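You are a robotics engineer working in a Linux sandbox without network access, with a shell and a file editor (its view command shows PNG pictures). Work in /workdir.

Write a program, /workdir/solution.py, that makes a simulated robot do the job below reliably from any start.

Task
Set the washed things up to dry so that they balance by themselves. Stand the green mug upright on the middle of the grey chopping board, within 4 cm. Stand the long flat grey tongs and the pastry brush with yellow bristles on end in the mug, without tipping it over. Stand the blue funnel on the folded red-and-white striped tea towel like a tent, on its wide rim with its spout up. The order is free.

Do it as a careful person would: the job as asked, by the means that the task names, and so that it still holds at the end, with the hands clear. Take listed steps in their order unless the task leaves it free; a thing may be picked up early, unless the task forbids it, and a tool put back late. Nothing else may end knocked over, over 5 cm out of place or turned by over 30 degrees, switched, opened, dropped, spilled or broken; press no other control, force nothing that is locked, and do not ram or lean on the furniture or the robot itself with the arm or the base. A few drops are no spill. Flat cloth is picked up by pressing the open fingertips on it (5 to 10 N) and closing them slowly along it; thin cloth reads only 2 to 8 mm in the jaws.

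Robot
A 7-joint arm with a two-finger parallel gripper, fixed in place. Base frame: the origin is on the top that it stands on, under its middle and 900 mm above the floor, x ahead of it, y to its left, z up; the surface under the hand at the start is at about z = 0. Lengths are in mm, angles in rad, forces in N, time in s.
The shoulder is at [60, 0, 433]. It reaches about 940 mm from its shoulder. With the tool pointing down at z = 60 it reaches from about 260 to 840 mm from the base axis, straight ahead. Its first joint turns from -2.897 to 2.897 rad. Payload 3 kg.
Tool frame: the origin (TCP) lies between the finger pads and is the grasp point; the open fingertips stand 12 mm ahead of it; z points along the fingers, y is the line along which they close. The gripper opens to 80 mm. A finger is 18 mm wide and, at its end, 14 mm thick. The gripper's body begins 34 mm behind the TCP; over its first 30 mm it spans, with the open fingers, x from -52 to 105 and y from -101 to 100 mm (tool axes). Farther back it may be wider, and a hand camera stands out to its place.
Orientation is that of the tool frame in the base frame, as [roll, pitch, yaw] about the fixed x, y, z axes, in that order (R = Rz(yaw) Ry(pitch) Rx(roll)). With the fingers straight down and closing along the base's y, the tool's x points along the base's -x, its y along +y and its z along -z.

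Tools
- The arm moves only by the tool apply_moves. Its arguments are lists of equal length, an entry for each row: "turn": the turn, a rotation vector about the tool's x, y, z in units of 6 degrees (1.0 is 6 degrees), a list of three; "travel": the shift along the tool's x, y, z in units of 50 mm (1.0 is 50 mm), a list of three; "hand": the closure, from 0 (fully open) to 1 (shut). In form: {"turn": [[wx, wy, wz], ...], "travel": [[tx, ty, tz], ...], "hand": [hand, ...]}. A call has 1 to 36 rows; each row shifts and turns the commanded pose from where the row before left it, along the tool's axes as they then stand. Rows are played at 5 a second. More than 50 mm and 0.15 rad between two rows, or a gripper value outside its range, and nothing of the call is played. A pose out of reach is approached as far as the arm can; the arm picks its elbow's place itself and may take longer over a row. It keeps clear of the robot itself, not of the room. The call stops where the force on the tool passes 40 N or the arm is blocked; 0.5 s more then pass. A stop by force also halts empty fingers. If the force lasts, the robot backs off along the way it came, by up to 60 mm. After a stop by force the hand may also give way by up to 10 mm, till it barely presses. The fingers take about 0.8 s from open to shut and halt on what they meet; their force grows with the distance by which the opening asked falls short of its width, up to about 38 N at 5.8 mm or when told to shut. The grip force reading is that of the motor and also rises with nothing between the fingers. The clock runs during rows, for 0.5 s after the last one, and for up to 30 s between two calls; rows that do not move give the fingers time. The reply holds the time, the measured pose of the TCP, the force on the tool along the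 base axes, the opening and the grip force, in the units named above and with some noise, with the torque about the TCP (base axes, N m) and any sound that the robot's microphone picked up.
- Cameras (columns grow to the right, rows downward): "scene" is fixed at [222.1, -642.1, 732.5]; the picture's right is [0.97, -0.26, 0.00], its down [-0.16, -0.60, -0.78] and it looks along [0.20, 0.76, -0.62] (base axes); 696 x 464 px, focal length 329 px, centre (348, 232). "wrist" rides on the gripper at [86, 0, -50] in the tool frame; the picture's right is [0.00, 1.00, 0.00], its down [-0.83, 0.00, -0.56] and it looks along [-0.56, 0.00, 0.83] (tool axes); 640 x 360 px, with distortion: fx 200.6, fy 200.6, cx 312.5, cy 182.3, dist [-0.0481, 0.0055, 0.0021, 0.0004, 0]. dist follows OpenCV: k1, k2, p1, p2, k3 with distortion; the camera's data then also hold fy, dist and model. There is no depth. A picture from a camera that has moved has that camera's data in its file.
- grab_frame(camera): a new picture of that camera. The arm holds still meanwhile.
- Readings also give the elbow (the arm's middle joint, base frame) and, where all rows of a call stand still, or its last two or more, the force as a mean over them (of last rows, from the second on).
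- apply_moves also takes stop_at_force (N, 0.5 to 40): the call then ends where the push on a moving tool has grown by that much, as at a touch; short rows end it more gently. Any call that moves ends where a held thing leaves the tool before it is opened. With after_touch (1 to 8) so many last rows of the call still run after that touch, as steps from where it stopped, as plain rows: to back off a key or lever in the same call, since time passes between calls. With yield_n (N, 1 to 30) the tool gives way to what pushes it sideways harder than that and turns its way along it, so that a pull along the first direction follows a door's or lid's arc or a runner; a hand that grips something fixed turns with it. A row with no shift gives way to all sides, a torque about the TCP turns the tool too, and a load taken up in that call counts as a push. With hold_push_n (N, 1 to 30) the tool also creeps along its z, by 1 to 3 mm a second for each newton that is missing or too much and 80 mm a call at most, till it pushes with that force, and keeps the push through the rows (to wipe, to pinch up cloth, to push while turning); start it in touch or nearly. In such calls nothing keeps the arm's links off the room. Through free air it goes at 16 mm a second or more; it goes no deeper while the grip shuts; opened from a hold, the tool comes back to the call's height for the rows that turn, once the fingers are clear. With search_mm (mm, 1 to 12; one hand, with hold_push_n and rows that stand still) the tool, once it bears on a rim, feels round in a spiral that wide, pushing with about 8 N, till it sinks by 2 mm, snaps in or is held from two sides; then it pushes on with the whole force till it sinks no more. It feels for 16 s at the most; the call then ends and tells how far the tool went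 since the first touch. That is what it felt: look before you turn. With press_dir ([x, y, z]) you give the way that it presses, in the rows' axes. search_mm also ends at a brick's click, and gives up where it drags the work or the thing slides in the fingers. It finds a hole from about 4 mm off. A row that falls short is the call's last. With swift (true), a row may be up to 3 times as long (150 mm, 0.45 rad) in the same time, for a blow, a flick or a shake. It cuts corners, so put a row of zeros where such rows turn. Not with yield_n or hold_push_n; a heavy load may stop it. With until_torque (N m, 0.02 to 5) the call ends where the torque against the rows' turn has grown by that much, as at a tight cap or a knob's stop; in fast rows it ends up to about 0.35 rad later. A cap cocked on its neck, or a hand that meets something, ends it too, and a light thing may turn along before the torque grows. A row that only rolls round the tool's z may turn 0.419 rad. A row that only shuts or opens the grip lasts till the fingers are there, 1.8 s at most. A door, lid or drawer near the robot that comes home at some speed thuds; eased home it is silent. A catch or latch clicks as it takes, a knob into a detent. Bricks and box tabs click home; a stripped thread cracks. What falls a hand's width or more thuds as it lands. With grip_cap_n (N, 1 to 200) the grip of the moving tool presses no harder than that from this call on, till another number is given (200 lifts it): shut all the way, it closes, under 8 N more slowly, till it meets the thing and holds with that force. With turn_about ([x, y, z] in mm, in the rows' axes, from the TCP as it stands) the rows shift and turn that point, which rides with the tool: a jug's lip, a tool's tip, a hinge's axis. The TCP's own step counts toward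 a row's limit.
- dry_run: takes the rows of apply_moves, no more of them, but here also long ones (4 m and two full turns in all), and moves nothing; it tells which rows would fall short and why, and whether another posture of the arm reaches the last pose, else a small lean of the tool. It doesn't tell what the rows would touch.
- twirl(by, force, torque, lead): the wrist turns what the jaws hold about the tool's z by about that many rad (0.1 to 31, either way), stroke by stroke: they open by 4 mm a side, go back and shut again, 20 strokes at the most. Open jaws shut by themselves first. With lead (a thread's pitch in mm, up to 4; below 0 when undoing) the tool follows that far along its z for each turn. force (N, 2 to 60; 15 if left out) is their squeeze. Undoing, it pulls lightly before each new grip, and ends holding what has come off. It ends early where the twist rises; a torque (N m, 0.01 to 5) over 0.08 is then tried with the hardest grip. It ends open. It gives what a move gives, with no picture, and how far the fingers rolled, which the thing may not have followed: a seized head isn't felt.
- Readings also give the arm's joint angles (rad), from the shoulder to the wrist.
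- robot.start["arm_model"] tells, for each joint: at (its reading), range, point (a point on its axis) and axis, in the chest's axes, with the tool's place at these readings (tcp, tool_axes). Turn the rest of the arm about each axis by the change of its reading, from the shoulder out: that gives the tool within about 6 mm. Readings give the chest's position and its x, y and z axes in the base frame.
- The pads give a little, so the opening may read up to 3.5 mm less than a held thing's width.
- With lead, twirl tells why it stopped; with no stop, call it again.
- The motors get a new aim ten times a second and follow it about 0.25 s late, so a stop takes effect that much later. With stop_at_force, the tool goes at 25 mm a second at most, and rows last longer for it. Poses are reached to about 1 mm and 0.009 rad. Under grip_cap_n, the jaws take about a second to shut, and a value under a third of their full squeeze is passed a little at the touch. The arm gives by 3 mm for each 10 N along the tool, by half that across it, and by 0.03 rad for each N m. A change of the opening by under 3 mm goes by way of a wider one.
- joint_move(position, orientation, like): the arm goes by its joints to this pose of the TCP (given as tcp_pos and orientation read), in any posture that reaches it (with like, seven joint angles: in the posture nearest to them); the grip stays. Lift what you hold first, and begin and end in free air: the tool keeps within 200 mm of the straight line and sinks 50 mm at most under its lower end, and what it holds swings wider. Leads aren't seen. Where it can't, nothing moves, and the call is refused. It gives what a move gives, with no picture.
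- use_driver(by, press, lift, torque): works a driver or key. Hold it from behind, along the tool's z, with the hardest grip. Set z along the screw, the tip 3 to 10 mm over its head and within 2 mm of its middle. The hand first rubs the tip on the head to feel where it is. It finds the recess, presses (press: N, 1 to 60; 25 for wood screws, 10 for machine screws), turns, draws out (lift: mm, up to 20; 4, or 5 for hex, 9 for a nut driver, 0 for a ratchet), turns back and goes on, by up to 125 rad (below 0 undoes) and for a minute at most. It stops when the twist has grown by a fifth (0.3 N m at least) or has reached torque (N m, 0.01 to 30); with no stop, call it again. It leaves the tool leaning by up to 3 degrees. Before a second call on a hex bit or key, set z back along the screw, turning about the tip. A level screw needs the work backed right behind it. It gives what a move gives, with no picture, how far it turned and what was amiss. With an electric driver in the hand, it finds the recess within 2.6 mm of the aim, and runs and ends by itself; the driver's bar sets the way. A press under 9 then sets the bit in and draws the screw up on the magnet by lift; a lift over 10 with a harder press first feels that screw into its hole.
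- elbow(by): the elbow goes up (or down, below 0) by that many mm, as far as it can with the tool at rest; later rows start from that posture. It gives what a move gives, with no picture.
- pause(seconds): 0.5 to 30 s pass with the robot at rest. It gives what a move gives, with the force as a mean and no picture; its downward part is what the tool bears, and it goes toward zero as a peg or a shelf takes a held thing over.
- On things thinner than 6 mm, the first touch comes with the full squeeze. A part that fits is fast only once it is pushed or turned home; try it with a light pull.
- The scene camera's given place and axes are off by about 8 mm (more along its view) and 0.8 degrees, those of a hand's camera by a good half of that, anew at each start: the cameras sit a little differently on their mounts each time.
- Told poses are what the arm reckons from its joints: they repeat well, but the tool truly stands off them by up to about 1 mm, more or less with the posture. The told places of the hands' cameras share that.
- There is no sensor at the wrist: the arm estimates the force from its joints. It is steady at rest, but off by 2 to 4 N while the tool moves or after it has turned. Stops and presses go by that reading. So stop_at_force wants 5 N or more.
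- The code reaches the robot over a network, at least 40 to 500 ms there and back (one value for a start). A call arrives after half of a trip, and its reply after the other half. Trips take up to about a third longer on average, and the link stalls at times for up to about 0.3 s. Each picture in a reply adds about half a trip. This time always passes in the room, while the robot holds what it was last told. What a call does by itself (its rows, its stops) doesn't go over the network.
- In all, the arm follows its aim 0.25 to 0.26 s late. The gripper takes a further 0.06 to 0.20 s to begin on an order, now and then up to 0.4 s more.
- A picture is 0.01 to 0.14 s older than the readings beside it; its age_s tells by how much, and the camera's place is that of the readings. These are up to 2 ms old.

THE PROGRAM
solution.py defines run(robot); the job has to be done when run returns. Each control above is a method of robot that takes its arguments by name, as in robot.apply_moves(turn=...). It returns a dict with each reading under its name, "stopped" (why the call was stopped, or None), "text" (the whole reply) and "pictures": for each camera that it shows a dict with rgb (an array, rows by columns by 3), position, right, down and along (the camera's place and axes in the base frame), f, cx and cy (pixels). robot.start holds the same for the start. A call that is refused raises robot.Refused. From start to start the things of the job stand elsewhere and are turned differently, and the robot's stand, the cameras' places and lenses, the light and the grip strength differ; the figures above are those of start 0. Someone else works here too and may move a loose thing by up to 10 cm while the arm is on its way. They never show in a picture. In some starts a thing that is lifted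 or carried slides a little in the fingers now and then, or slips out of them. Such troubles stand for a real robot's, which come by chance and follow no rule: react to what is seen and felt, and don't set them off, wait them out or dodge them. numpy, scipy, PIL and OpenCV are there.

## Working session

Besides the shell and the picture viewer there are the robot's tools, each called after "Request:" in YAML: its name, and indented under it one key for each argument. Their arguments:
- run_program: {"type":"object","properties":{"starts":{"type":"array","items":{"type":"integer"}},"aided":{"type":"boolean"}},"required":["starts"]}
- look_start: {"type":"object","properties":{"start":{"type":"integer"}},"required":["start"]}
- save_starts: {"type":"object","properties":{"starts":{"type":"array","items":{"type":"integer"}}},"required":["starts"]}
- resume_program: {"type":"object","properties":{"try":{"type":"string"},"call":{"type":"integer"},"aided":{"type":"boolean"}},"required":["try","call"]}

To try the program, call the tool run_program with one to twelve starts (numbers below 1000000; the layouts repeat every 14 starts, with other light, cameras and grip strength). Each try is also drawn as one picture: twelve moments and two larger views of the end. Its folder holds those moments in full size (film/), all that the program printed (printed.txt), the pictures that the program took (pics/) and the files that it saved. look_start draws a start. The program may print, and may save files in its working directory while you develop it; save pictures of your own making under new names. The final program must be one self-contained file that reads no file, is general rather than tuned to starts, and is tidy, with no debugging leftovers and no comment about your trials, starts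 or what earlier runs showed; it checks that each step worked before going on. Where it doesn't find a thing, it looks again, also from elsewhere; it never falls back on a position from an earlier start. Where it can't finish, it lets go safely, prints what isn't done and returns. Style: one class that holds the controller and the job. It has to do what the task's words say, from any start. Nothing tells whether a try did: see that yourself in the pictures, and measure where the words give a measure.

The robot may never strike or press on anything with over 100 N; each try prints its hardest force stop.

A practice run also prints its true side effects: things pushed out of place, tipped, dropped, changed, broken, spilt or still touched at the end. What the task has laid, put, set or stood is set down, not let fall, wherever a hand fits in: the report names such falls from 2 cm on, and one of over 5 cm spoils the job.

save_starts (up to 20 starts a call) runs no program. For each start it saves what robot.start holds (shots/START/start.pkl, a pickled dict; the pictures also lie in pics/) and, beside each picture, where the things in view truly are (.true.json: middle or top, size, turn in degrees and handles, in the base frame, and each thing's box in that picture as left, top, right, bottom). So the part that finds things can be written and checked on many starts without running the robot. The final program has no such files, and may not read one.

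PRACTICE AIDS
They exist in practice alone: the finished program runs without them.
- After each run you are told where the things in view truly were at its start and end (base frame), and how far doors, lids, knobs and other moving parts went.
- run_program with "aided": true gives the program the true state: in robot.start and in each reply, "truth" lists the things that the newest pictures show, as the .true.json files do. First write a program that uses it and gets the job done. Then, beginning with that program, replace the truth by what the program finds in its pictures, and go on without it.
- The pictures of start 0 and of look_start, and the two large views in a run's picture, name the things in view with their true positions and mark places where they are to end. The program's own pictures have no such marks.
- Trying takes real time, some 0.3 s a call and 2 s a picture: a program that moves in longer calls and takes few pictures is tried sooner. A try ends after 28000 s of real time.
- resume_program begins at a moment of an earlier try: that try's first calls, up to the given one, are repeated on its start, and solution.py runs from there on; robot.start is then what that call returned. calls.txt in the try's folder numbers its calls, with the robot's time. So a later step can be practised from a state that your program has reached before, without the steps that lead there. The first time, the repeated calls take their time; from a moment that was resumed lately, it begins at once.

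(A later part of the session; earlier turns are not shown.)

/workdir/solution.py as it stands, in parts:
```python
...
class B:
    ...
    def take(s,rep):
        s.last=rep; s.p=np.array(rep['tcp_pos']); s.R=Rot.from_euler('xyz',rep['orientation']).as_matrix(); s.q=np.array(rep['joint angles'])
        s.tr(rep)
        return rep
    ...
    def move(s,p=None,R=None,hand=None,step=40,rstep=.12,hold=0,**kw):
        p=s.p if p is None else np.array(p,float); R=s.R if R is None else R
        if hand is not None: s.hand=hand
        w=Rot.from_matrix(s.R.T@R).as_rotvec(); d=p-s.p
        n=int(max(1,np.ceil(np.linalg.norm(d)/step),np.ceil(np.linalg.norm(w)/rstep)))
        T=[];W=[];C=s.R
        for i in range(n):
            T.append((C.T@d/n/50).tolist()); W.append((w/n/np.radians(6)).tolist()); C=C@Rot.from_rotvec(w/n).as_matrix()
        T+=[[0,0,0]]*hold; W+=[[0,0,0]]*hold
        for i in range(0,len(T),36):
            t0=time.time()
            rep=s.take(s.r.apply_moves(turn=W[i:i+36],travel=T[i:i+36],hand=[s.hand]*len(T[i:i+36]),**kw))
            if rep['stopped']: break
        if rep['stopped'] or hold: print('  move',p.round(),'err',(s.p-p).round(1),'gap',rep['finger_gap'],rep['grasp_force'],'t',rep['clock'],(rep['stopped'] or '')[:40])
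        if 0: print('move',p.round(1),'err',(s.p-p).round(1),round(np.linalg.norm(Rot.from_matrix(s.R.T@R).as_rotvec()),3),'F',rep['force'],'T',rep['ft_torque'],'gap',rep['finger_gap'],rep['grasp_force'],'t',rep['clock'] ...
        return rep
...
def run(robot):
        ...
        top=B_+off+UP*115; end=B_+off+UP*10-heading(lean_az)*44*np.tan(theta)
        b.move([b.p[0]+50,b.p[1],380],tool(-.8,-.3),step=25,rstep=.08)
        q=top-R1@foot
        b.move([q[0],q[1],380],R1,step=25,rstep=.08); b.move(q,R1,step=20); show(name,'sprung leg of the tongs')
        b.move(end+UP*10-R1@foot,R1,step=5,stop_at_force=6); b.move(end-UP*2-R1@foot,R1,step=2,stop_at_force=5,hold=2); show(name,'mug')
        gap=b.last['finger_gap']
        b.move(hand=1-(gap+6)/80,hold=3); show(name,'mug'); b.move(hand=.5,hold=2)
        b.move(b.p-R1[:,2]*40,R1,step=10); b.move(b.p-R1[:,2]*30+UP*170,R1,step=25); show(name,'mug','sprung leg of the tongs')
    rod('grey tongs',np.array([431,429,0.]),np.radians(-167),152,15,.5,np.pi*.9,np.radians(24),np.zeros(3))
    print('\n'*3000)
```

View /workdir/pics/v.png

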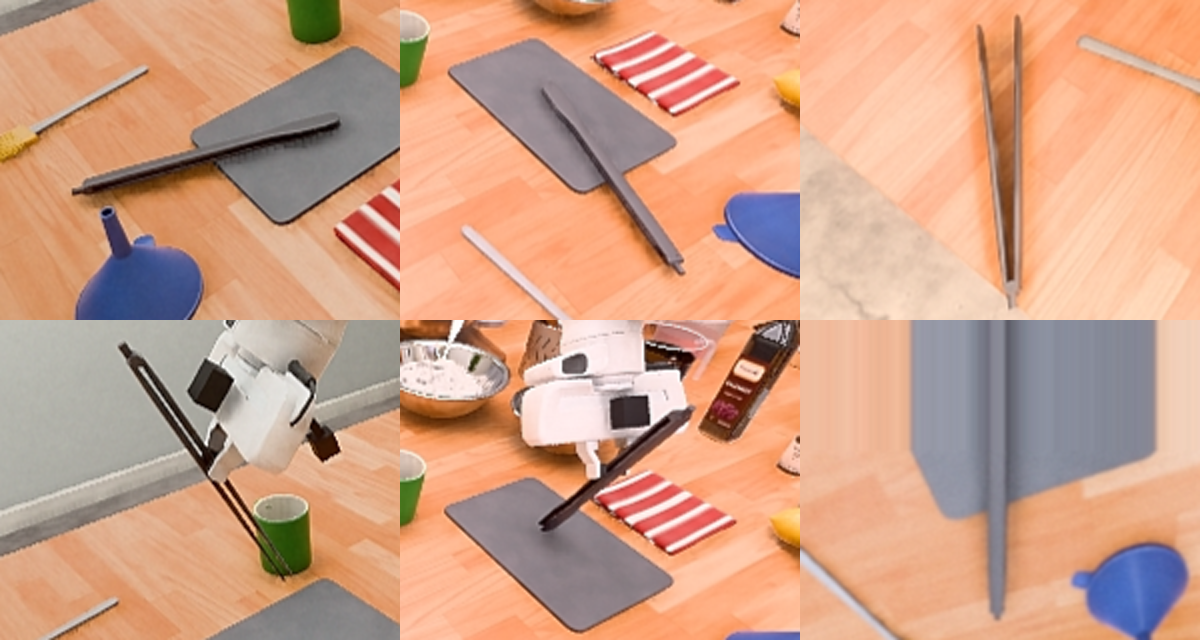

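```bash
cd /workdir; mkdir -p src; cat > src/a_head.py <<'EOF'
"""Set the washed things up to dry: funnel on the towel, mug on the board, tongs and brush in the mug.

Lengths are in mm, angles in rad, and poses are 4 x 4 matrices (or stacks of them) in the base frame.
"""
from itertools import product
from types import SimpleNamespace

import cv2
import numpy as np
from numpy.linalg import inv, norm
from scipy.optimize import least_squares
from scipy.spatial import cKDTree
from scipy.spatial.transform import Rotation, Slerp

X, Y, Z = np.eye(3)
TURN = 2 * np.pi
RODS = ("tongs", "brush")
MATS = {"board": (135, 100, 8), "towel": (79, 82, 16)}  # half length, half width, height
MUG_RADIUS, MUG_BORE, MUG_HEIGHT, MUG_FLOOR = 39, 34.5, 95, 7
HALF_LENGTH = {"tongs": 152, "brush": 111}
OPENING = {"mug": 38, "funnel": 46, "tongs": 54, "brush": 48}
HELD_GAP = {"mug": (2, 13), "funnel": (8, 23), "tongs": (5, 28), "brush": (3, 20)}

# The hand as boxes in the tool frame: body (two), rear mount, camera, its stalk, flange and wrist.
HAND_BOXES = np.array([
    [[-21, -102, -55], [21, 102, -34]], [[-31, -104, -105], [31, 104, -55]],
    [[-53, -55, -90], [-30, 55, -37]], [[72, -18, -82], [112, 18, -40]],
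    [[30, -9, -103], [80, 9, -62]], [[-50, -92, -165], [50, 92, -100]],
    [[-56, -56, -290], [56, 56, -165]]], float)
BASE_PLATE = np.array([[-192, -128, 68], [154, 212, 105]], float)


def pose(position=(0, 0, 0), rotation=np.eye(3)):
    position, rotation = np.asarray(position, float), np.asarray(rotation, float)
    result = np.zeros(np.broadcast_shapes(position.shape[:-1], rotation.shape[:-2]) + (4, 4))
    result[..., :3, :3], result[..., :3, 3], result[..., 3, 3] = rotation, position, 1
    return result


def turned(axis, angle=1.0):
    return pose(rotation=Rotation.from_rotvec(np.asarray(angle)[..., None] * axis).as_matrix())


def nudged(poses, shift, turn):
    """Poses shifted, and turned about their own origins, along the base axes."""
    return pose(poses[..., :3, 3] + shift, (turned(turn) @ poses)[..., :3, :3])


def placed(poses, points):
    return points @ np.swapaxes(poses[..., :3, :3], -1, -2) + poses[..., None, :3, 3]


def apart(first, second):
    """The distance and the angle between poses."""
    trace = (first[..., :3, :3] * second[..., :3, :3]).sum((-1, -2))
    return norm(first[..., :3, 3] - second[..., :3, 3], axis=-1), np.arccos(np.clip((trace - 1) / 2, -1, 1))


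def heading(angle):
    return np.stack([np.cos(angle), np.sin(angle), np.zeros_like(angle)], -1)


def bearing(vector):
    return np.arctan2(vector[..., 1], vector[..., 0])


def wrapped(angle):
    return (angle + np.pi) % TURN - np.pi


def around(count):
    return np.arange(count) * TURN / count


def swing(source, target):
    """The shortest turn that takes one unit vector to another."""
    axis = np.cross(source, target)
    sine = norm(axis, axis=-1)
    return turned(axis, np.arctan2(sine, (source * target).sum(-1)) / np.maximum(sine, 1e-9))


def downward(side, tilt=0.0):
    """The tool pointing down, its camera toward the bearing `side`, its fingers tilted toward that side."""
    return turned(Z, side) @ turned(X, np.pi) @ turned(Y, tilt)


def ramp(value, low, high):
    return np.clip((value - low) / (high - low), 0, 1).astype(np.float32)


def disc(radius):
    return cv2.getStructuringElement(cv2.MORPH_ELLIPSE, (2 * int(radius) + 1,) * 2)


class DryingJob:
    """The controller and the job. A step that doesn't work raises RuntimeError and is tried anew."""

    def __init__(self, robot):
        self.robot = robot
        self.random = np.random.default_rng(0)
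        start, arm = robot.start, robot.start["arm_model"]
        chest = pose(start["chest position"], Rotation.from_matrix(np.transpose(start["chest axes"])).as_matrix())
        self.arm = SimpleNamespace(
            zero=np.array(arm["at"]), limits=np.array(arm["range"]), points=placed(chest, np.array(arm["point"])),
            axes=np.array(arm["axis"]) @ chest[:3, :3].T,
            tool=chest @ pose(arm["tcp"], Rotation.from_matrix(np.transpose(arm["tool_axes"])).as_matrix()))
        self.pivot = self.arm.points[0] * [1, 1, 0]
        self.shapes = self.make_shapes()
        self.stand = self.make_stand()
        self.clutter = np.zeros((0, 3))
        self.counter = np.zeros((0, 3))
        self.mount_error = np.eye(4)
        self.things = {}
        self.held = None
        self.awkward = []
        self.opening = 80.0
        self.read(start)

    # ------------------------------------------------------------------ shapes

    @staticmethod
    def make_shape(lofts, rests):
        """A shape from lofts (a colour and a series of rings) and the turns in which it can rest."""
        pieces = [(colour, np.vstack(pair)) for colour, rings in lofts for pair in zip(rings, rings[1:])]
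        cloud, colours = [], []
        for colour, corners in pieces:
            first, last = np.split(corners, 2)
            points = np.linspace(first, last, int(norm(last - first, axis=1).max() / 9) + 2).reshape(-1, 3)
            cloud.append(points)
            colours += [colour] * len(points)
        cloud = np.vstack(cloud)
        rests = [pose(-Z * placed(rest, cloud)[:, 2].min()) @ rest for rest in rests]
        return SimpleNamespace(pieces=pieces, cloud=cloud, colours=np.array(colours), rests=np.array(rests))

    def make_shapes(self):
        """The forms that each thing can have. Rods lie along x, with the hinge or the bristles at +x."""
        def circles(*levels):
            return [heading(around(24)) * radius + Z * height for height, radius in levels]

        def bar(*stations):
            return [np.array([[x, -half, low], [x, half, low], [x, half, high], [x, -half, high]], float)
                    for x, half, low, high in stations]

        def mat(name, colour, corner):
            length, width, height = MATS[name]
            angles = around(24) + TURN / 48
            outline = heading(angles) * corner + np.sign(heading(angles)) * [length - corner, width - corner, 0]
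            return self.make_shape([(colour, [outline, outline + Z * height])], [np.eye(4)])

        def leg(side):
            return bar(*[(x, half, side * (4 + 0.065 * (137 - x)), side * (7.5 + 0.065 * (137 - x)))
                         for x, half in outline])

        level, on_side = np.eye(4), turned(Y, np.pi / 2)
        outline = [(-152, 4), (-144, 11.5), (-100, 12.8), (-70, 7.5), (142, 8.6)]
        hinge_tab = ("grey", bar((142, 3.5, -3, 3), (152, 3.5, -3, 3)))
        handle = [np.array([[38 + out * np.cos(angle), y, 54 + (out - 5) * np.sin(angle)]
                            for out, y in ((30, -6), (30, 6), (39, 6), (39, -6))])
                  for angle in np.linspace(-np.pi / 2, np.pi / 2, 7)]
        mug = [("green", handle), ("green", circles((0, MUG_RADIUS - 2), (MUG_HEIGHT, MUG_RADIUS))),
               ("mouth", circles((MUG_HEIGHT, MUG_BORE), (MUG_HEIGHT, MUG_BORE + 3)))]
        funnel = [("blue", circles((0, 57.5), (5, 57), (68, 8.3), (125, 5.7))),
                  ("blue", bar((55, 12, 0, 3), (71, 11, 0, 3), (77, 5, 0, 3)))]
        brush = [("grey", bar((-111, 2, -2, 2), (-104, 7.2, -2.5, 2.5), (10, 5.8, -2.5, 2.5), (53, 7.2, -2.5, 2.5))),
                 ("yellow", bar((53, 17.5, -6, 6), (100, 17.5, -5, 5), (111, 8, -4, 4)))]
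        return {
            "board": [mat("board", "slate", 18)],
            "towel": [mat("towel", "striped", 6)],
            "mug": [self.make_shape(mug, [level, on_side @ turned(Z, 1.1), on_side @ turned(Z, -1.1)])],
            "funnel": [self.make_shape(funnel, [level] + [turned(Y, 1.97) @ turned(Z, a) for a in (1, -1, np.pi)])],
            "tongs": [self.make_shape([("grey", bar(*[(x, half, -7, 7) for x, half in outline])), hinge_tab], [level]),
                      self.make_shape([("grey", leg(1)), ("grey", leg(-1)), hinge_tab], [turned(X, np.pi / 2)])],
            "brush": [self.make_shape(brush, [turned(Y, -0.018)])]}

    def make_stand(self):
        """Points on the robot's base plate and column."""
        plate = np.array(list(product(*[np.linspace(*span, n) for span, n in zip(BASE_PLATE.T, (18, 18, 2))])))
        column = [self.pivot + 85 * heading(around(24)) + Z * height for height in range(120, 520, 25)]
        return np.vstack([plate] + column)

EOF
cat > src/b_motion.py <<'EOF'
    # ------------------------------------------------------------------ the arm

    def forward(self, joints):
        """The tool's poses and the joints' points and axes, for a stack of joint angles."""
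        chain, points, axes = pose(np.zeros((len(joints), 3))), [], []
        for point, axis, angle in zip(self.arm.points, self.arm.axes, (joints - self.arm.zero).T):
            points.append(chain[:, :3, :3] @ point + chain[:, :3, 3])
            axes.append(chain[:, :3, :3] @ axis)
            chain = chain @ pose(point) @ turned(axis, angle) @ pose(-point)
        return chain @ self.arm.tool, np.stack(points, 1), np.stack(axes, 1)

    def wrist_angle(self, tools):
        """Roughly the last joint's angle at these poses, with the elbow up."""
        side = bearing((swing(tools[..., :3, 2], -Z) @ tools)[..., :3, 0])
        middle = self.arm.limits[6].mean()
        return middle + wrapped(bearing(tools[..., :3, 3] - self.pivot) + np.pi - side - middle)

    def postures(self, tools):
        """Joint angles for a stack of poses, and how strained each is (infinite where out of reach)."""
        low, high = self.arm.limits.T.copy()
        low[3] = 0.5  # the arm is fully stretched here
        joints = np.tile([0, 0.4, 0, 2.0, 0, 0.8, 0], (len(tools), 1))
        joints[:, 0] = bearing(tools[:, :3, 3] - 150 * tools[:, :3, 2] - self.pivot)
        joints[:, 6] = self.wrist_angle(tools)
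        for easing in [1] * 18 + [0] * 6:
            reached, points, axes = self.forward(joints)
            turn = Rotation.from_matrix(tools[:, :3, :3] @ reached[:, :3, :3].transpose(0, 2, 1)).as_rotvec()
            error = np.hstack([(tools - reached)[:, :3, 3] / 300, turn])
            columns = np.concatenate([np.cross(axes, reached[:, None, :3, 3] - points) / 300, axes], 2)
            jacobian = columns.transpose(0, 2, 1)
            ease = 0.4 * (np.exp((low - joints) / 0.25) - np.exp((joints - high) / 0.25))
            ease[:, 2] -= 0.12 * joints[:, 2]
            ease = easing * ease[..., None]
            step = ease + columns @ np.linalg.solve(jacobian @ columns + 2e-3 * np.eye(6),
                                                    error[..., None] - jacobian @ ease)
            joints = np.clip(joints + step[..., 0] / np.maximum(1, abs(step).max(1) / 0.4), low, high)
        room = np.minimum(joints - low, high - joints)
        strain = 4 * np.exp(-room / 0.15).sum(1) + 0.4 * joints[:, 2] ** 2 + 0.1 * joints[:, 4] ** 2
        for failed in self.awkward:
            distance, angle = apart(tools, failed)
            strain += 2.0 * ((distance < 60) & (angle < 0.3))
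        return joints, np.where(norm(error, axis=1) < 0.004, strain, np.inf)

    # ------------------------------------------------------------------ room to move

    @staticmethod
    def finger_boxes(gap):
        one = np.array([[[-9, gap / 2, -8], [9, gap / 2 + 14, 12]], [[-11, gap / 2 + 3, -36], [11, gap / 2 + 26, -8]]])
        return np.concatenate([one, np.sort(one * [1, -1, 1], axis=1)])

    @staticmethod
    def box_corners(boxes):
        return np.array([list(product(*box.T)) for box in boxes])

    def cloud(self, name):
        return placed(self.things[name].pose, self.things[name].shape.cloud)

    def obstacles(self, *but, clutter_height=np.inf):
        """Points on all that stands on the counter, but for the named things and the held one."""
        skipped = set(but) | set(MATS) | {self.held.name if self.held else None}
        return np.vstack([self.stand, self.clutter[self.clutter[:, 2] <= clutter_height]]
                         + [self.cloud(name) for name in self.things if name not in skipped])

    def ground(self, points):
        """The height of the counter, the board or the towel under each point."""
        height = np.zeros(points.shape[:-1])
        for name, (length, width, top) in MATS.items():
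            if name in self.things:
                local = abs(placed(inv(self.things[name].pose), points))
                height = np.maximum(height, top * ((local[..., 0] < length) & (local[..., 1] < width)))
        return height

    @staticmethod
    def box_distance(tool, boxes, points):
        """The least distance from boxes in the tool frame to any of the points, up to 60."""
        local = (points - tool[:3, 3]) @ tool[:3, :3]
        local = local[((local > boxes.min((0, 1)) - 60) & (local < boxes.max((0, 1)) + 60)).all(1), None]
        outside = np.maximum(np.maximum(boxes[:, 0] - local, local - boxes[:, 1]), 0)
        return np.sqrt((outside ** 2).sum(-1).min(initial=60 ** 2))

    def hand_room(self, tools, points, gap):
        """How far the hand stays from the points, and its body from the counter, over these poses."""
        boxes = np.concatenate([HAND_BOXES, self.finger_boxes(gap)])
        body = placed(np.array(tools), self.box_corners(HAND_BOXES).reshape(-1, 3))
        return min(2 * (body[..., 2] - self.ground(body)).min(), *[self.box_distance(t, boxes, points) for t in tools])

    def arm_room(self, joints, tree):
        """How far the forearm and the wrist stay from the points in the tree and from the counter."""
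        points = self.forward(joints[None])[1][0]
        spine = np.vstack([np.linspace(points[3], points[5], 9), np.linspace(points[5], points[6], 3)])
        return min(tree.query(spine)[0].min(), spine[:, 2].min()) - 85

    def route(self, target):
        """Poses from here to the target, round the robot's column and no higher than is needed."""
        ends = np.array([self.tool, target])
        offsets = ends[:, :3, 3] - self.pivot
        angles = bearing(offsets)
        last_joints = np.array([self.joints[6], self.postures(target[None])[0][0, 6]])
        wrists = last_joints + wrapped(self.wrist_angle(ends) - last_joints)
        leans = Rotation.from_matrix(swing(-Z, (turned(Z, -angles) @ ends)[:, :3, 2])[:, :3, :3]).as_rotvec()
        count = int(max(apart(*ends)[0] / 20, (abs(np.diff(wrists - angles)[0]) + apart(*ends)[1]) / 0.2)) + 3
        angle, radius, height, wrist, lean = (np.linspace(*pair, count) for pair in (
            angles, norm(offsets[:, :2], axis=1), offsets[:, 2], wrists, leans))
        detour = np.sin(np.linspace(0, np.pi, count)) * min(1, count / 20)
        radius += detour * np.maximum(0, 380 - radius)
        path = (pose(self.pivot + heading(angle) * radius[:, None] + np.outer(height, Z))
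                @ turned(Z, angle) @ turned(lean) @ downward(np.pi - wrist))
        points = self.obstacles()
        tree = cKDTree(points)
        boxes = np.concatenate([HAND_BOXES, self.finger_boxes(self.gap)])
        corners = self.box_corners(boxes).reshape(-1, 3)
        load = placed(self.held.grip, self.things[self.held.name].shape.cloud[::3]) if self.held else corners[-1:]

        def room(tool):
            lowest = placed(tool, np.vstack([corners, load]))
            return min(self.box_distance(tool, boxes, points), (lowest[:, 2] - self.ground(lowest)).min(),
                       tree.query(placed(tool, load), distance_upper_bound=60)[0].min())

        index = np.arange(count)
        margins = np.minimum(25, np.minimum(room(ends[0]) + 4 * index, room(ends[1]) + 4 * index[::-1]) - 1)
        lifts = [next((lift + 20 for lift in range(300, -1, -20) if room(pose(Z * lift) @ tool) < margin), 0)
                 for tool, margin in zip(path, margins)]
        lifts = np.pad(lifts, 1)
        floor = height + np.max([lifts[:-2], lifts[1:-1], lifts[2:]], axis=0)
        path[:, 2, 3] = np.minimum(np.maximum.accumulate(floor), np.maximum.accumulate(floor[::-1])[::-1])
        return [*path, target]

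    # ------------------------------------------------------------------ moving

    def read(self, reply):
        self.tool = pose(reply["tcp_pos"], Rotation.from_euler("xyz", reply["orientation"]).as_matrix())
        self.joints = np.array(reply["joint angles"])
        self.gap = reply["finger_gap"]
        if self.held:
            name = self.held.name
            self.things[name].pose = self.tool @ self.held.grip
            if self.gap < 1.5 or "left the tool" in (reply["stopped"] or ""):
                self.held = None
                raise RuntimeError(f"the {name} left the fingers")
        return reply["stopped"]

    def play(self, path, step=None, **options):
        """Move through the poses, easing in and out. Returns why the arm was stopped, or None."""
        step = step or (28 if self.held else 45)
        path = np.array([self.tool, *path])
        distance, angle = apart(path[:-1], path[1:])
        times = np.r_[0, np.cumsum(np.maximum(distance / step, angle / min(0.14, step / 230)) + 1e-6)]
        speeds = np.ones(int(times[-1]) + 2)
        speeds[[0, -1]] = 0.5
        marks = np.minimum(np.r_[0, np.cumsum(speeds)] * times[-1] / speeds.sum(), times[-1])
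        poses = pose(np.column_stack([np.interp(marks, times, values) for values in path[:, :3, 3].T]),
                     Slerp(times, Rotation.from_matrix(path[:, :3, :3]))(marks).as_matrix())
        rows = inv(poses[:-1]) @ poses[1:]
        for part in np.array_split(np.arange(len(rows)), (len(rows) + 35) // 36):
            stopped = self.read(self.robot.apply_moves(
                turn=(Rotation.from_matrix(rows[part, :3, :3]).as_rotvec(degrees=True) / 6).tolist(),
                travel=(rows[part, :3, 3] / 50).tolist(), hand=[1 - self.opening / 80] * len(part), **options))
            if stopped or not self.is_at(poses[part[-1] + 1]):
                break
        return stopped

    def is_at(self, target):
        distance, angle = apart(self.tool, target)
        return distance < 5 and angle < 0.04

    def feel(self, *path, step=5):
        """Move slowly through the poses, until something is touched. Returns whether it was."""
        return bool(self.play(path, step=step, stop_at_force=6))

    def set_opening(self, opening):
        self.opening = float(np.clip(opening, 0, 80))
        still = [[0, 0, 0]] * 2
        self.read(self.robot.apply_moves(turn=still, travel=still, hand=[1 - self.opening / 80] * 2))

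    def reposture(self, target):
        """Rise clear of everything and go by the joints to an easy posture over the target."""
        def aloft(tool):
            offset = (tool[:3, 3] - self.pivot) * [1, 1, 0]
            position = self.pivot + offset / norm(offset) * np.clip(norm(offset), 420, 560) + Z * 430
            return pose(position) @ swing(tool[:3, 2], -Z) @ pose(rotation=tool[:3, :3])

        self.play(self.route(aloft(self.tool)))
        if self.tool[2, 3] < 350:
            raise RuntimeError("the arm can't rise")
        over = aloft(target)
        self.read(self.robot.joint_move(
            position=over[:3, 3].tolist(), orientation=Rotation.from_matrix(over[:3, :3]).as_euler("xyz").tolist(),
            like=self.postures(over[None])[0][0].tolist()))

    def go(self, target):
        """Travel to the target through free air."""
        stopped = self.play(self.route(target))
        if not stopped and not self.is_at(target):
            self.reposture(target)
            stopped = self.play(self.route(target))
        if stopped or not self.is_at(target):
            self.awkward.append(target)
            raise RuntimeError(stopped or "the arm fell short")

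EOF
cat > src/d_job.py <<'EOF'
    # ------------------------------------------------------------------ planning

    def grasps(self, name):
        """Ways to hold a thing: the tool's poses in the thing's frame, and what speaks against each."""
        options = []
        if name == "mug":
            tilts = (0, 0.2, -0.2, 0.35, -0.35, 0.5, -0.5, 0.62, -0.62, 0.78, -0.78)
            for angle, side, tilt in product(around(18)[2:-1], (np.pi / 2, -np.pi / 2), tilts):
                depth = min(23, 34 * np.cos(tilt) - 21 * abs(np.sin(tilt)) - 6)
                rim = pose([(MUG_RADIUS + MUG_BORE) / 2 - 0.5, 0, MUG_HEIGHT - depth])
                options.append((turned(Z, angle) @ rim @ downward(side, tilt), 5 * tilt ** 2 - 0.1 * np.cos(angle)))
        elif name == "funnel":
            for side, tilt in product(around(18), (0, 0.25, -0.25, 0.5, -0.5, 1.25, -1.25, 1.4, -1.4)):
                options.append((pose(Z * 98) @ downward(side, tilt), 2 * tilt ** 2))
        else:
            thing = self.things[name]
            up = thing.pose[2, :3]
            roll = turned(X, np.round(np.arctan2(-up[1], up[2]) / (np.pi / 2)) * np.pi / 2)
            balance = {"tongs": 5, "brush": 30}[name]
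            cloud = placed(inv(roll), thing.shape.cloud)
            underside = cloud[abs(cloud[:, 0]) < 30, 2].min() - 2
            for shift, side, tilt in product((0, -15, 15, -35, 35), (0, np.pi), (-0.2, 0, 0.18, 0.35, 0.5)):
                if balance + shift < 42:
                    height = underside + 12 * np.cos(tilt) + 9 * abs(np.sin(tilt))
                    options.append((roll @ pose([balance + shift, 0, height]) @ downward(side, tilt), (shift / 35) ** 2))
        return np.array([grasp for grasp, _ in options]), np.array([cost for _, cost in options])

    def leanings(self, name):
        """Poses of a rod on end in the mug that keep clear of the wall and of the other rod, with costs."""
        mug, half = self.things["mug"].pose, HALF_LENGTH[name]
        floor = mug[:3, 3] + Z * MUG_FLOOR
        others = [rod for rod in RODS if rod != name and self.in_mug(rod)]
        crowd = cKDTree(np.vstack([self.cloud(rod) for rod in others])) if others else None
        weights = 20 * mug[:3, 0] + sum((self.things[rod].pose[:3, 3] - floor) * [1, 1, 0] for rod in others)
        lanes = np.vstack([heading(around(16)) * radius for radius in (16, 20, 24)]) if others else np.zeros((1, 3))
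        poses, costs = [], []
        for top, side, lean, roll in product((1, -1) if name == "tongs" else (1,), around(24),
                                             (0.1, 0.2, 0.3) if others else (0.4,), around(4)):
            turn = turned(Z, side) @ turned(Y, lean - top * np.pi / 2) @ turned(X, roll)
            cloud = self.shapes[name][0].cloud
            foot = placed(turn, cloud[top * cloud[:, 0] < 95 - half])
            middle = top * (45 - half) * turn[:3, 0] * [1, 1, 0]
            places = floor + lanes - middle - Z * foot[:, 2].min()
            points = foot + places[:, None]
            room = MUG_BORE - norm((points - floor)[..., :2], axis=-1).max(1)
            if others:
                room = np.minimum(room, crowd.query(points)[0].min(1) - 1)
                room = np.minimum(room, crowd.query(points.reshape(len(lanes), -1, 4, 3).mean(2))[0].min(1) - 6)
            best = room.argmax()
            poses.append(pose(places[best]) @ turn)
            costs.append(0.5 * max(0, 6 - room[best]) + 3 * (0.4 - lean) + heading(side) @ weights / 50)
        return np.array(poses), np.array(costs) - min(costs)

    def lay_bys(self, name):
        """Poses on the bare counter from which a rod is easily taken up again, with costs."""
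        thing = self.things[name]
        rest = pose(Z * thing.shape.rests[0][2, 3]) @ swing(thing.pose[:3, 0], heading(bearing(thing.pose[:3, 0])))
        poses = np.array([pose(self.pivot + heading(angle) * radius) @ turned(Z, angle + np.pi + skew - bearing(thing.pose[:3, 0]))
                          @ rest @ pose(rotation=thing.pose[:3, :3]) for angle, radius, skew in
                          product(np.arange(-1.2, 1.5, 0.1), range(340, 620, 40), np.linspace(1.4, TURN - 1.4, 7))])
        points = placed(poses, thing.shape.cloud[::5])
        rims = (points[:, :, None] * [1, 1, 0] + 30 * heading(around(6))).reshape(len(poses), -1, 3)
        bare = (cKDTree(self.counter).query(rims)[0].max(1) < 15) & (self.ground(rims).max(1) == 0)
        poses = poses[bare & (cKDTree(self.obstacles(name)).query(points)[0].min(1) > 45)]
        distance, angle = apart(poses, thing.pose)
        order = np.argsort(distance / 300 + angle / 3)[:60]
        return poses[order], distance[order] / 300

    def goals(self, name):
        """The poses in which a thing may end, with costs."""
        if name in RODS:
            return self.leanings(name)
        mat = "board" if name == "mug" else "towel"
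        yaws = bearing(self.things[name].pose[:3, 0]) + around(16)
        return pose(self.things[mat].pose[:3, 3] + Z * MATS[mat][2]) @ turned(Z, yaws), np.zeros(16)

    def entry(self, name, goal):
        """The thing's pose from which it is lowered to the goal."""
        if name not in RODS or abs(goal[2, 0]) < 0.5:
            return pose(Z * 28) @ goal
        rise = goal[:3, 0] / goal[2, 0]
        crowded = any(self.in_mug(rod) for rod in RODS if rod != name)
        return pose((rise - Z) * (90 if crowded else 55) + Z * (MUG_HEIGHT - MUG_FLOOR + 22)) @ goal

    def approach(self, name, grasp):
        """The tool's poses on the way to a grasp: one to look from, one just clear of the thing."""
        near = grasp @ pose(-Z * (24 if name in RODS else 46))
        return pose(Z * (95 if name in RODS else 25)) @ near, near

    def way_out(self, name, tool, points):
        """The best pose to draw the open hand back to, and the room that it has on the way."""
        ways = [70 * Z, 45 * Z - 35 * tool[:3, 2], -70 * tool[:3, 2]] if name in RODS else [10 * Z - 55 * tool[:3, 2]]
        rooms = [self.hand_room([pose(way * part) @ tool for part in (0.4, 0.7, 1)], points, OPENING[name])
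                 + 0.1 * index for index, way in enumerate(ways)]
        return pose(ways[np.argmax(rooms)]) @ tool, max(rooms)

    def plan(self, name, goals, goal_costs):
        """The best pair of a grip and a goal, by the arm's strain and the hand's room; None if there is none."""
        thing = self.things[name]
        sure, likely = self.obstacles(name, clutter_height=45), self.obstacles(name)
        tree = cKDTree(sure)

        def crowding(tools, joints):
            room = min(self.hand_room(tools, sure, OPENING[name]), self.arm_room(joints, tree))
            doubt = max(0, 1 - self.hand_room(tools, likely, OPENING[name]) / 25)
            return np.inf if room < 3 else 5 * max(0, 1 - room / 22) ** 2 + 1.5 * doubt

        if self.held:
            grasps, costs, starts = inv(self.held.grip)[None], np.zeros(1), self.joints[None]
        else:
            grasps, costs = self.grasps(name)
            tools = thing.pose @ grasps
            starts, strain = self.postures(tools)
            hovers = np.array([self.approach(name, tool)[0] for tool in tools])
            costs = costs + strain + 0.5 * self.postures(hovers)[1] + np.where(tools[:, 2, 2] < -0.3, 0, np.inf)
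            tips = placed(tools, self.box_corners(self.finger_boxes(OPENING[name])).reshape(-1, 3))
            costs[tips[..., 2].min(1) < -8] = np.inf
            for index in np.flatnonzero(np.isfinite(costs)):
                costs[index] += crowding([tools[index], *self.approach(name, tools[index])], starts[index])
        chosen = np.argsort(costs)[:min(60, np.isfinite(costs).sum())]
        pairs = np.array([(g, k) for g, k in product(chosen, range(len(goals))) if goals[k, 2] @ grasps[g, :, 2] < -0.15])
        if not len(pairs):
            return None
        pairs = pairs[np.argsort(costs[pairs[:, 0]] + goal_costs[pairs[:, 1]])[:4000]]
        tools = goals[pairs[:, 1]] @ grasps[pairs[:, 0]]
        ends, strain = self.postures(tools)
        totals = (costs[pairs[:, 0]] + goal_costs[pairs[:, 1]] + strain + 2 * (1 + tools[:, 2, 2]) ** 2
                  + 0.25 * norm((ends - starts[pairs[:, 0]])[:, 4:], axis=1))
        best = SimpleNamespace(cost=np.inf)
        for index in np.argsort(totals)[:600]:
            if totals[index] >= best.cost:
                break
            grasp, goal, tool = grasps[pairs[index, 0]], goals[pairs[index, 1]], tools[index]
            over = self.entry(name, goal) @ grasp
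            cost = totals[index] + crowding([*np.linspace(over, tool, 5), self.way_out(name, tool, sure)[0]], ends[index])
            if cost < best.cost and np.isfinite(self.postures(over[None])[1][0]):
                best = SimpleNamespace(cost=cost, grasp=grasp, goal=goal)
        return best if np.isfinite(best.cost) else None

    # ------------------------------------------------------------------ handling

    def pick(self, name, grasp):
        """Take hold of a thing, checking on the way down that it still lies where it was seen."""
        thing = self.things[name]
        self.opening = OPENING[name]
        planned = thing.pose @ grasp
        self.go(self.approach(name, planned)[0])
        if not self.confirm(name, self.look()) or apart(thing.pose @ grasp, planned)[0] > 25:
            raise RuntimeError(f"the {name} isn't where it was seen")
        target = thing.pose @ grasp
        near = self.approach(name, target)[1]
        try:
            self.play([near], step=28)
            tips = placed(target, self.box_corners(self.finger_boxes(self.gap)).reshape(-1, 3))
            spare = (tips[:, 2] - self.ground(tips)).min()
            if name in RODS and spare < 6:
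                target = pose(-Z * spare) @ target
                if self.feel(pose(Z * 5) @ target, pose(-Z * 4) @ target, step=3):
                    self.play([pose(Z * 0.4) @ self.tool])
            else:
                self.feel(target)
            if apart(self.tool, target)[0] > 6:
                self.awkward.append(target)
                raise RuntimeError(f"the fingers didn't get round the {name}")
            self.set_opening(0)
            if not HELD_GAP[name][0] < self.gap < HELD_GAP[name][1]:
                raise RuntimeError(f"the fingers didn't close on the {name}")
        except RuntimeError:
            self.set_opening(OPENING[name])
            self.play([near], step=15)
            raise
        grip = inv(grasp)
        grip[[0, 2], 3] = (inv(self.tool) @ thing.pose)[[0, 2], 3]
        thing.shape = self.shapes[name][0]
        self.held = SimpleNamespace(name=name, grip=grip)
        self.play([pose(Z * 30) @ self.tool], step=12)

    def put(self, name, choices):
        """Carry the held thing to the best of the poses that `choices` gives, and set it down by touch."""
        base = {"mug": "board", "funnel": "towel"}.get(name, "mug") if choices == self.goals else None
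        self.check_grip(self.look())
        for _ in range(5):
            plan = self.plan(name, *choices(name))
            if plan is None:
                break
            goal = plan.goal
            self.go(self.entry(name, goal) @ plan.grasp)
            view = self.look()
            self.check_grip(view)
            if base:
                before = self.things[base].pose[:3, 3]
                if not self.confirm(base, view):
                    self.inspect(base)
                    if not self.is_ready(name):
                        break
                    continue
                goal = pose(self.things[base].pose[:3, 3] - before) @ goal
            if apart(inv(self.held.grip), plan.grasp)[1] > 0.15:
                continue
            over, target = self.entry(name, goal) @ inv(self.held.grip), goal @ inv(self.held.grip)
            self.play([over], step=12)
            touched = self.feel(target, pose(-Z * 14) @ target, step=4)
            if touched and self.tool[2, 3] - target[2, 3] < 20:
                return self.release()
            self.awkward.append(target)
            self.play([over], step=12)
        raise RuntimeError(f"the {name} couldn't be set down in its place")

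    def release(self):
        """Ease the load, open the fingers gently and draw the hand back."""
        name = self.held.name
        self.held = None
        self.play([pose(Z * 0.3) @ self.tool])
        self.set_opening(self.gap + 6)
        self.set_opening(OPENING[name])
        self.play([self.way_out(name, self.tool, self.obstacles())[0]], step=14)

    def let_go(self):
        """Set down whatever is held on the bare counter, or else right where it is."""
        name = self.held.name
        try:
            self.put(name, self.lay_bys)
        except (RuntimeError, self.robot.Refused):
            if self.held:
                self.feel(pose(-Z * self.tool[2, 3]) @ self.tool)
                self.release()

    def transfer(self, name):
        """Take a thing to its place; a rod that lies awkwardly is first laid where it is easier to take."""
        choices, plan = self.goals, self.plan(name, *self.goals(name))
        if name in RODS and (plan is None or plan.cost > 7):
            detour = self.plan(name, *self.lay_bys(name))
            if detour and (plan is None or detour.cost + 4 < plan.cost):
                choices, plan = self.lay_bys, detour
        if plan is None:
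            raise RuntimeError(f"there is no clear way to move the {name}")
        self.pick(name, plan.grasp)
        self.put(name, choices)

    # ------------------------------------------------------------------ the job

    def stands_on(self, name, mat, tolerance):
        if name not in self.things or mat not in self.things:
            return False
        where = self.things[name].pose
        return where[2, 2] > 0.98 and norm((where - self.things[mat].pose)[:2, 3]) < tolerance

    def in_mug(self, name):
        if name not in self.things or "mug" not in self.things or (self.held and self.held.name == name):
            return False
        rod = inv(self.things["mug"].pose) @ self.things[name].pose
        foot = rod[:3, 3] - np.sign(rod[2, 0]) * HALF_LENGTH[name] * rod[:3, 0]
        return abs(self.things[name].pose[2, 0]) > 0.7 and norm(foot[:2]) < MUG_RADIUS + 8 and foot[2] < 45

    def is_done(self, name):
        if name in RODS:
            return self.in_mug(name)
        return self.stands_on("mug", "board", 20) if name == "mug" else self.stands_on("funnel", "towel", 20)

    def is_ready(self, name):
        """Whether a thing and the place for it are both at hand."""
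        if name in RODS:
            return name in self.things and self.stands_on("mug", "board", 35)
        return name in self.things and ("board" if name == "mug" else "towel") in self.things

    def run(self):
        order = ("funnel", "mug", *RODS)
        tries = dict.fromkeys(order, 0)
        self.survey()
        while True:
            name = next((n for n in order if not self.is_done(n) and self.is_ready(n) and tries[n] < 7), None)
            if name is None:
                break
            tries[name] += 1
            try:
                self.transfer(name)
            except (RuntimeError, self.robot.Refused) as trouble:
                print(f"Trying again: {trouble}.")
                if self.held:
                    self.let_go()
            self.inspect(name)
        left = [name for name in order if not self.is_done(name)]
        print("Not done: " + ", ".join(left) if left else "Everything is set up to dry.")


def run(robot):
    DryingJob(robot).run()
EOF
cat > src/c_see.py <<'EOF'
    # ------------------------------------------------------------------ looking

    def look(self):
        return self.robot.grab_frame(camera="wrist")["pictures"]["wrist"]

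    def viewpoint(self, angle, radius, height, tilt, wrist=0.0):
        return pose(self.pivot + heading(angle) * radius + Z * height) @ downward(angle + np.pi - wrist, tilt)

    def viewpoints(self, point):
        """Two poses from which the hand's camera sees a point from either side, the nearer one first."""
        offset = point - self.pivot
        reach = norm(offset[:2])
        radius = np.clip(reach - 40, 360, 600)
        tilt = np.clip(0.6 - np.arctan2(reach - radius + 70, 330), 0, 0.5)
        tools = [self.viewpoint(bearing(offset) + side * 130 / radius, radius, 345, tilt) for side in (-1, 1)]
        return sorted(tools, key=lambda tool: apart(tool, self.tool)[0])

    def sweep(self):
        """Poses from which the hand's camera sees all of the counter that is in reach."""
        tools = [self.viewpoint(angle, 480, 380, 0.45) for angle in (-0.65, 0.15, 0.95)]
        return tools if apart(tools[0], self.tool)[0] < apart(tools[-1], self.tool)[0] else tools[::-1]

    def look_from(self, tools):
        self.opening = self.opening if self.held else 80
        views = []
        for tool in tools:
            self.go(tool)
            views.append(self.look())
        return views

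    def survey(self):
        self.play([pose(Z * max(0, 370 - self.tool[2, 3])) @ self.tool])
        views = self.look_from(self.sweep() + [self.viewpoint(0.45, 520, 300, 0.35, -1.5), self.viewpoint(0.3, 560, 290, 0.3, -2.9)])
        self.find_all(views)

    def inspect(self, name):
        views = self.look_from(self.viewpoints(self.things[name].pose[:3, 3]))
        self.find_all(views)

EOF
cat > src/z_debug.py <<'EOF'


# ---------------------------------------------------------------- development only
import pickle, time, traceback
def true_pose(name, T):
    key={'mug':'mug','funnel':'funnel','tongs':'grey tongs','brush':'yellow pastry brush','board':'grey chopping board','towel':'folded tea towel'}[name]
    t=T.get(key)
    if t is None or 'yaw' not in t: return None
    c=np.array(t['centre']); a=np.radians(t['yaw'])
    if name in MATS: return pose(c*[1,1,0])@turned(Z,a)
    if name=='mug': return pose(c-heading(a)*18.5-Z*47.8)@turned(Z,a)
    if name=='funnel': return pose(c-heading(a)*10-Z*62.7)@turned(Z,a)
    span=t['foot_top_z'][1]-t['foot_top_z'][0]
    if span<45: return pose(c)@turned(Z,a)@turned(X,np.pi/2 if span>28 and name=='tongs' else 0.)
    el=np.radians(t['tilt']); el=min(el,np.pi-el)
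    m=true_pose('mug',T)[:3,3]
    opts=[pose(c)@turned(Z,a)@turned(Y,s*el) for s in (1,-1)]
    return min(opts,key=lambda P:norm((c-np.sign(P[2,0])*HALF_LENGTH[name]*P[:3,0]-m)[:2]))
class Spy:
    def __init__(s,robot): s.r=robot; s.start=robot.start; s.Refused=robot.Refused; s.T={}; s.n=0; s.clock=0; s.log=[]; s.note(robot.start); s.job=None; s.k=0
    def note(s,rep):
        s.clock=rep.get('clock',s.clock); s.fresh=[]
        for th in rep.get('truth') or []:
            if 'centre' in th: s.T[th['name']]=th; s.fresh.append(th['name'])
    def __getattr__(s,k):
        def f(**kw):
            rep=getattr(s.r,k)(**kw); s.n+=1; s.note(rep)
            s.log.append((k,kw,{a:b for a,b in rep.items() if a not in('truth','text')},dict(s.T)))
            if k=='joint_move' or (rep.get('stopped') and 'as much' not in rep['stopped']): s.job.say(k,rep.get('stopped'))
            return rep
        return f
class Debug(DryingJob):
    def say(s,*a): s.out.write(f'[{s.robot.n} {s.robot.clock:.0f}s] '+' '.join(str(x) for x in a)+'\n'); s.out.flush()
    def __init__(s,robot):
        s.out=open('log.txt','w'); s.meta=[]; np.set_printoptions(suppress=True,precision=2,linewidth=200)
        super().__init__(Spy(robot)); s.robot.job=s
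    def tr(s,name):
        key={'tongs':'grey tongs','brush':'yellow pastry brush','board':'grey chopping board','towel':'folded tea towel'}.get(name,name)
        t=s.robot.T.get(key); return '' if not t else ' '.join(str(t.get(k)) for k in('centre','yaw','tilt','foot_top_z')).replace('.0','')
    def look(s):
        v=super().look()
        s.meta.append(dict(call=s.robot.n,tool=s.tool,gap=s.gap,held=s.held and (s.held.name,s.held.grip.copy()),things={k:t.pose.copy() for k,t in s.things.items()},why=[f.name for f in traceback.extract_stack()][-6:-1]))
        if s.held and s.robot.T:
            P=s.things[s.held.name].pose; c=placed(P,np.array([{'mug':[18.5,0,47.5],'funnel':[10,0,62.5]}.get(s.held.name,[0,0,0])]))[0]
            s.say('  held',s.held.name,'gap',s.gap,'model',c.round(),round(np.degrees(bearing(P[:3,0]))),round(np.degrees(np.arccos(abs(P[2,2])))),'true',s.tr(s.held.name))
        return v
    def plan(s,name,g,c):
        t=time.process_time(); p=super().plan(name,g,c)
        if p is None: s.say('plan',name,None,len(g))
        else:
            a=s.things[name].pose@p.grasp; b=p.goal@p.grasp
            s.say('plan',name,'cost %.1f'%p.cost,'at',p.grasp[:3,3].round(),'tilt %.2f -> %.2f'%(np.arccos(-a[2,2]-1e-9*np.sign(-a[2,2])),np.arccos(-b[2,2]*.999999)),'wrist %.1f -> %.1f'%(s.wrist_angle(a),s.wrist_angle(b)),'axis',p.goal[:3,0],'cpu %.1f'%(time.process_time()-t))
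        return p
    def release(s):
        n=s.held.name; s.say('release',n,'lowest %.1f'%s.cloud(n)[:,2].min(),'q',s.joints); super().release()
    def inspect(s,name):
        r=super().inspect(name)
        for n in ([name] if name not in RODS else ['mug',*RODS]):
            t=s.things.get(n)
            s.say('  seen',n,*((t.pose[:3,3].round(),t.pose[:3,0],'q %.2f'%getattr(t,'quality',0)) if t else ['LOST']),'done' if n not in MATS and s.is_done(n) else '','true',s.tr(n))
        return r
    def transfer(s,name):
        try: super().transfer(name)
        except Exception as e: s.say('TROUBLE',repr(e),s.tool[:3,3].round(),'gap',s.gap,'q',s.joints); raise
    def run(s):
        try: super().run()
        except Exception: s.say(traceback.format_exc()); raise
        finally:
            s.say('END',{n:bool(s.is_done(n)) for n in ('funnel','mug',*RODS)})
            pickle.dump(dict(start=s.robot.start,log=s.robot.log,meta=s.meta),open('rec.pkl','wb'))
class Aided(Debug):
    def find_all(s,views):
        for n in s.shapes:
            if s.held and s.held.name==n: continue
            P=true_pose(n,s.robot.T)
            if P is not None: s.things[n]=SimpleNamespace(pose=P,shape=s.shapes[n][int(n=='tongs' and abs(P[2,1])>.9)])
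        g=np.array(list(product(range(150,800,10),range(-200,450,10),[0.]))); s.counter=g
    def confirm(s,name,view):
        P=true_pose(name,s.robot.T); ok=apart(P,s.things[name].pose)[0]<20
        if ok: s.things[name].pose=P
        return ok
    def check_grip(s,view): s.robot.grab_frame(camera='scene')
def run(robot):
    MODE(robot).run()
EOF
cat > build.sh <<'EOF'
#!/bin/bash
cd /workdir
cat src/a_head.py src/b_motion.py src/c_see.py src/d_job.py > dev/job.py
sed "s/MODE(robot)/${1:-Debug}(robot)/" src/z_debug.py | cat dev/job.py - > dev/jobd.py
if [ "$1" = final ]; then cp dev/job.py solution.py; else cp dev/jobd.py solution.py; fi
EOF
chmod +x build.sh; ./build.sh Aided
cat > dev/plantest.py <<'EOF'
import sys,json,pickle,time
sys.path.insert(0,'/workdir/dev')
from jobd import *
import os; os.chdir('/tmp')
def truth(l):
    T={}
    for s in range(l,40,14):
        for c in('scene','wrist'):
            for th in json.load(open(f'/workdir/shots/{s}/pics/000_{c}.true.json'))['things']:
                if 'centre' in th: T[th['name']]=th
                elif 'board' in th['name']: T.setdefault(th['name'],dict(th,centre=th['top']))
    return T
if __name__=='__main__':
  for l in map(int,sys.argv[1:]):
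    j=Aided(SimpleNamespace(start=pickle.load(open(f'/workdir/shots/{l}/start.pkl','rb')),Refused=KeyError)); j.out=sys.stdout
    j.robot.T=truth(l); j.find_all(None); j.robot.n=l
    for n in('funnel','mug',*RODS):
        p=j.plan(n,*j.goals(n))
        if n in RODS and (p is None or p.cost>7):
            d=j.plan(n,*j.lay_bys(n))
            if d: j.things[n].pose=d.goal; p=j.plan(n,*j.goals(n))
        if p:
            j.things[n].pose=p.goal
            if n=='tongs':
                ax=p.goal[:3,0]*np.sign(p.goal[2,0]); c=j.things['mug'].pose[:3,3]+Z*50
                j.things[n].pose=pose(c)@turned(np.cross(Z,ax)/norm(np.cross(Z,ax)),.15)@pose(-c)@p.goal
EOF
python3 dev/plantest.py 0 1 2 3 4 5 6 7 8 9 10 11 12 13 | cut -c1-130 | sed 's/ axis.*cpu/ cpu/; s/ 0s//; s/plan //'
```

```text
[0] funnel cost 2.9 at [ 0.  0. 98.] tilt 0.50 -> 0.50 wrist 0.1 -> 0.0 cpu 0.2
[0] mug cost 0.4 at [28. 23. 72.] tilt 0.00 -> 0.00 wrist -1.9 -> -2.1 cpu 0.3
[0] tongs cost 1.6 at [5. 0. 5.] tilt 0.20 -> 0.97 wrist 0.8 -> -1.8 cpu 0.3
[0] brush cost 2.5 at [30.  0. 10.] tilt 0.50 -> 1.08 wrist -1.3 -> -3.1 cpu 0.4
[1] funnel cost 1.9 at [ 0.  0. 98.] tilt 0.50 -> 0.50 wrist 0.2 -> 0.1 cpu 0.2
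[1] mug cost 0.1 at [28. 23. 72.] tilt 0.00 -> 0.00 wrist 0.6 -> 0.6 cpu 0.5
[1] tongs cost 1.3 at [5. 0. 5.] tilt 0.20 -> 0.97 wrist 0.5 -> 1.7 cpu 0.5
[1] brush cost 1.9 at [30.  0. 10.] tilt 0.50 -> 1.07 wrist -0.3 -> -2.9 cpu 0.4
[2] funnel cost 2.5 at [ 0.  0. 98.] tilt 0.50 -> 0.50 wrist 0.1 -> 0.1 cpu 0.2
[2] mug cost 0.0 at [28. 23. 72.] tilt 0.00 -> 0.00 wrist -0.3 -> -0.4 cpu 0.5
[2] tongs cost 4.1 at [-30.   0.   6.] tilt 0.50 -> 0.67 wrist -3.4 -> -1.9 cpu 0.1
[2] brush cost 3.4 at [30.  0. 10.] tilt 0.50 -> 1.08 wrist -1.8 -> -0.6 cpu 0.4
[3] funnel cost 2.2 at [ 0.  0. 98.] tilt 0.50 -> 0.50 wrist 0.2 -> 0.4 cpu 0.2
[3] mug cost 0.1 at [28. 23. 72.] tilt 0.00 -> 0.00 wrist -0.2 -> -0.1 cpu 0.5
[3] tongs cost 1.1 at [5. 0. 5.] tilt 0.20 -> 0.97 wrist 0.6 -> -1.0 cpu 0.5
[3] brush cost 4.3 at [15.  0.  9.] tilt 0.20 -> 1.37 wrist 0.6 -> -2.3 cpu 0.6
[4] funnel cost 3.4 at [ 0.  0. 98.] tilt 0.50 -> 0.50 wrist -0.0 -> -0.0 cpu 0.2
[4] mug cost 0.2 at [ 28. -23.  72.] tilt 0.00 -> 0.00 wrist -1.1 -> -1.1 cpu 0.4
[4] tongs cost 1.6 at [-10.   0.   5.] tilt 0.35 -> 0.82 wrist 0.6 -> -1.2 cpu 0.5
[4] brush cost 1.8 at [30.  0. 10.] tilt 0.50 -> 1.08 wrist -0.5 -> -2.8 cpu 0.4
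[5] funnel cost 1.1 at [ 0.  0. 98.] tilt 0.50 -> 0.50 wrist -0.1 -> 0.1 cpu 0.3
[5] mug cost 0.2 at [28. 23. 72.] tilt 0.00 -> 0.00 wrist -1.2 -> -1.1 cpu 0.4
[5] tongs cost 1.1 at [5. 0. 5.] tilt 0.20 -> 0.97 wrist 0.5 -> -1.7 cpu 0.5
[5] brush cost 3.5 at [30.  0. 10.] tilt 0.50 -> 1.10 wrist -1.3 -> -3.6 cpu 1.3
[6] funnel cost 1.3 at [ 0.  0. 98.] tilt 0.50 -> 0.50 wrist -0.0 -> 0.0 cpu 0.2
[6] mug cost 0.3 at [-6. 36. 72.] tilt 0.00 -> 0.00 wrist -0.6 -> -0.5 cpu 0.4
[6] tongs cost 0.9 at [5. 0. 5.] tilt 0.20 -> 0.97 wrist 0.4 -> -0.4 cpu 0.4
[6] brush cost 10.8 at [-5.  0.  9.] tilt 0.18 -> 1.29 wrist -2.0 -> -2.2 cpu 2.7
[6] brush cost 1.1 at [30.  0. 10.] tilt 0.35 -> 0.35 wrist 1.2 -> 1.5 cpu 0.2
[6] brush cost 1.9 at [30.  0. 10.] tilt 0.50 -> 1.08 wrist -1.7 -> -1.8 cpu 0.3
[7] funnel cost 1.5 at [ 0.  0. 98.] tilt 0.50 -> 0.50 wrist -0.1 -> -0.2 cpu 0.2
[7] mug cost 0.0 at [28. 23. 72.] tilt 0.00 -> 0.00 wrist 0.4 -> 0.4 cpu 0.5
[7] tongs cost 1.2 at [5. 0. 5.] tilt 0.20 -> 0.97 wrist 0.7 -> 1.7 cpu 0.5
[7] brush None 288
[7] brush cost 1.5 at [15.  0. 10.] tilt 0.50 -> 0.50 wrist 0.6 -> 1.4 cpu 0.1
[7] brush cost 2.6 at [30.  0. 10.] tilt 0.50 -> 1.07 wrist -1.7 -> -2.9 cpu 0.4
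[8] funnel cost 1.3 at [ 0.  0. 98.] tilt 0.50 -> 0.50 wrist 0.1 -> 0.0 cpu 0.2
[8] mug cost -0.0 at [ 28. -23.  72.] tilt 0.00 -> 0.00 wrist -1.0 -> -1.0 cpu 0.5
[8] tongs cost 1.1 at [5. 0. 5.] tilt 0.35 -> 0.82 wrist -1.4 -> -2.4 cpu 0.5
[8] brush cost 4.8 at [30.  0.  9.] tilt 0.20 -> 1.37 wrist -2.0 -> 1.5 cpu 0.9
[9] funnel cost 2.1 at [ 0.  0. 98.] tilt 0.50 -> 0.50 wrist -0.1 -> -0.3 cpu 0.2
[9] mug cost 0.1 at [ 28. -23.  72.] tilt 0.00 -> 0.00 wrist -2.0 -> -2.2 cpu 0.5
[9] tongs cost 1.2 at [5. 0. 5.] tilt 0.20 -> 0.97 wrist 0.4 -> -1.1 cpu 0.3
[9] brush cost 7.6 at [30.  0.  8.] tilt 0.00 -> 1.37 wrist -0.2 -> -2.1 cpu 1.7
[9] brush cost 1.0 at [30.  0. 10.] tilt 0.35 -> 0.35 wrist -0.2 -> 1.5 cpu 0.2
[9] brush cost 1.9 at [30.  0. 10.] tilt 0.50 -> 1.08 wrist -1.7 -> -2.5 cpu 0.4
[10] funnel cost 1.0 at [ 0.  0. 98.] tilt 0.50 -> 0.50 wrist 0.1 -> 0.1 cpu 0.3
[10] mug cost 0.0 at [ 28. -23.  72.] tilt 0.00 -> 0.00 wrist -0.3 -> -0.3 cpu 0.5
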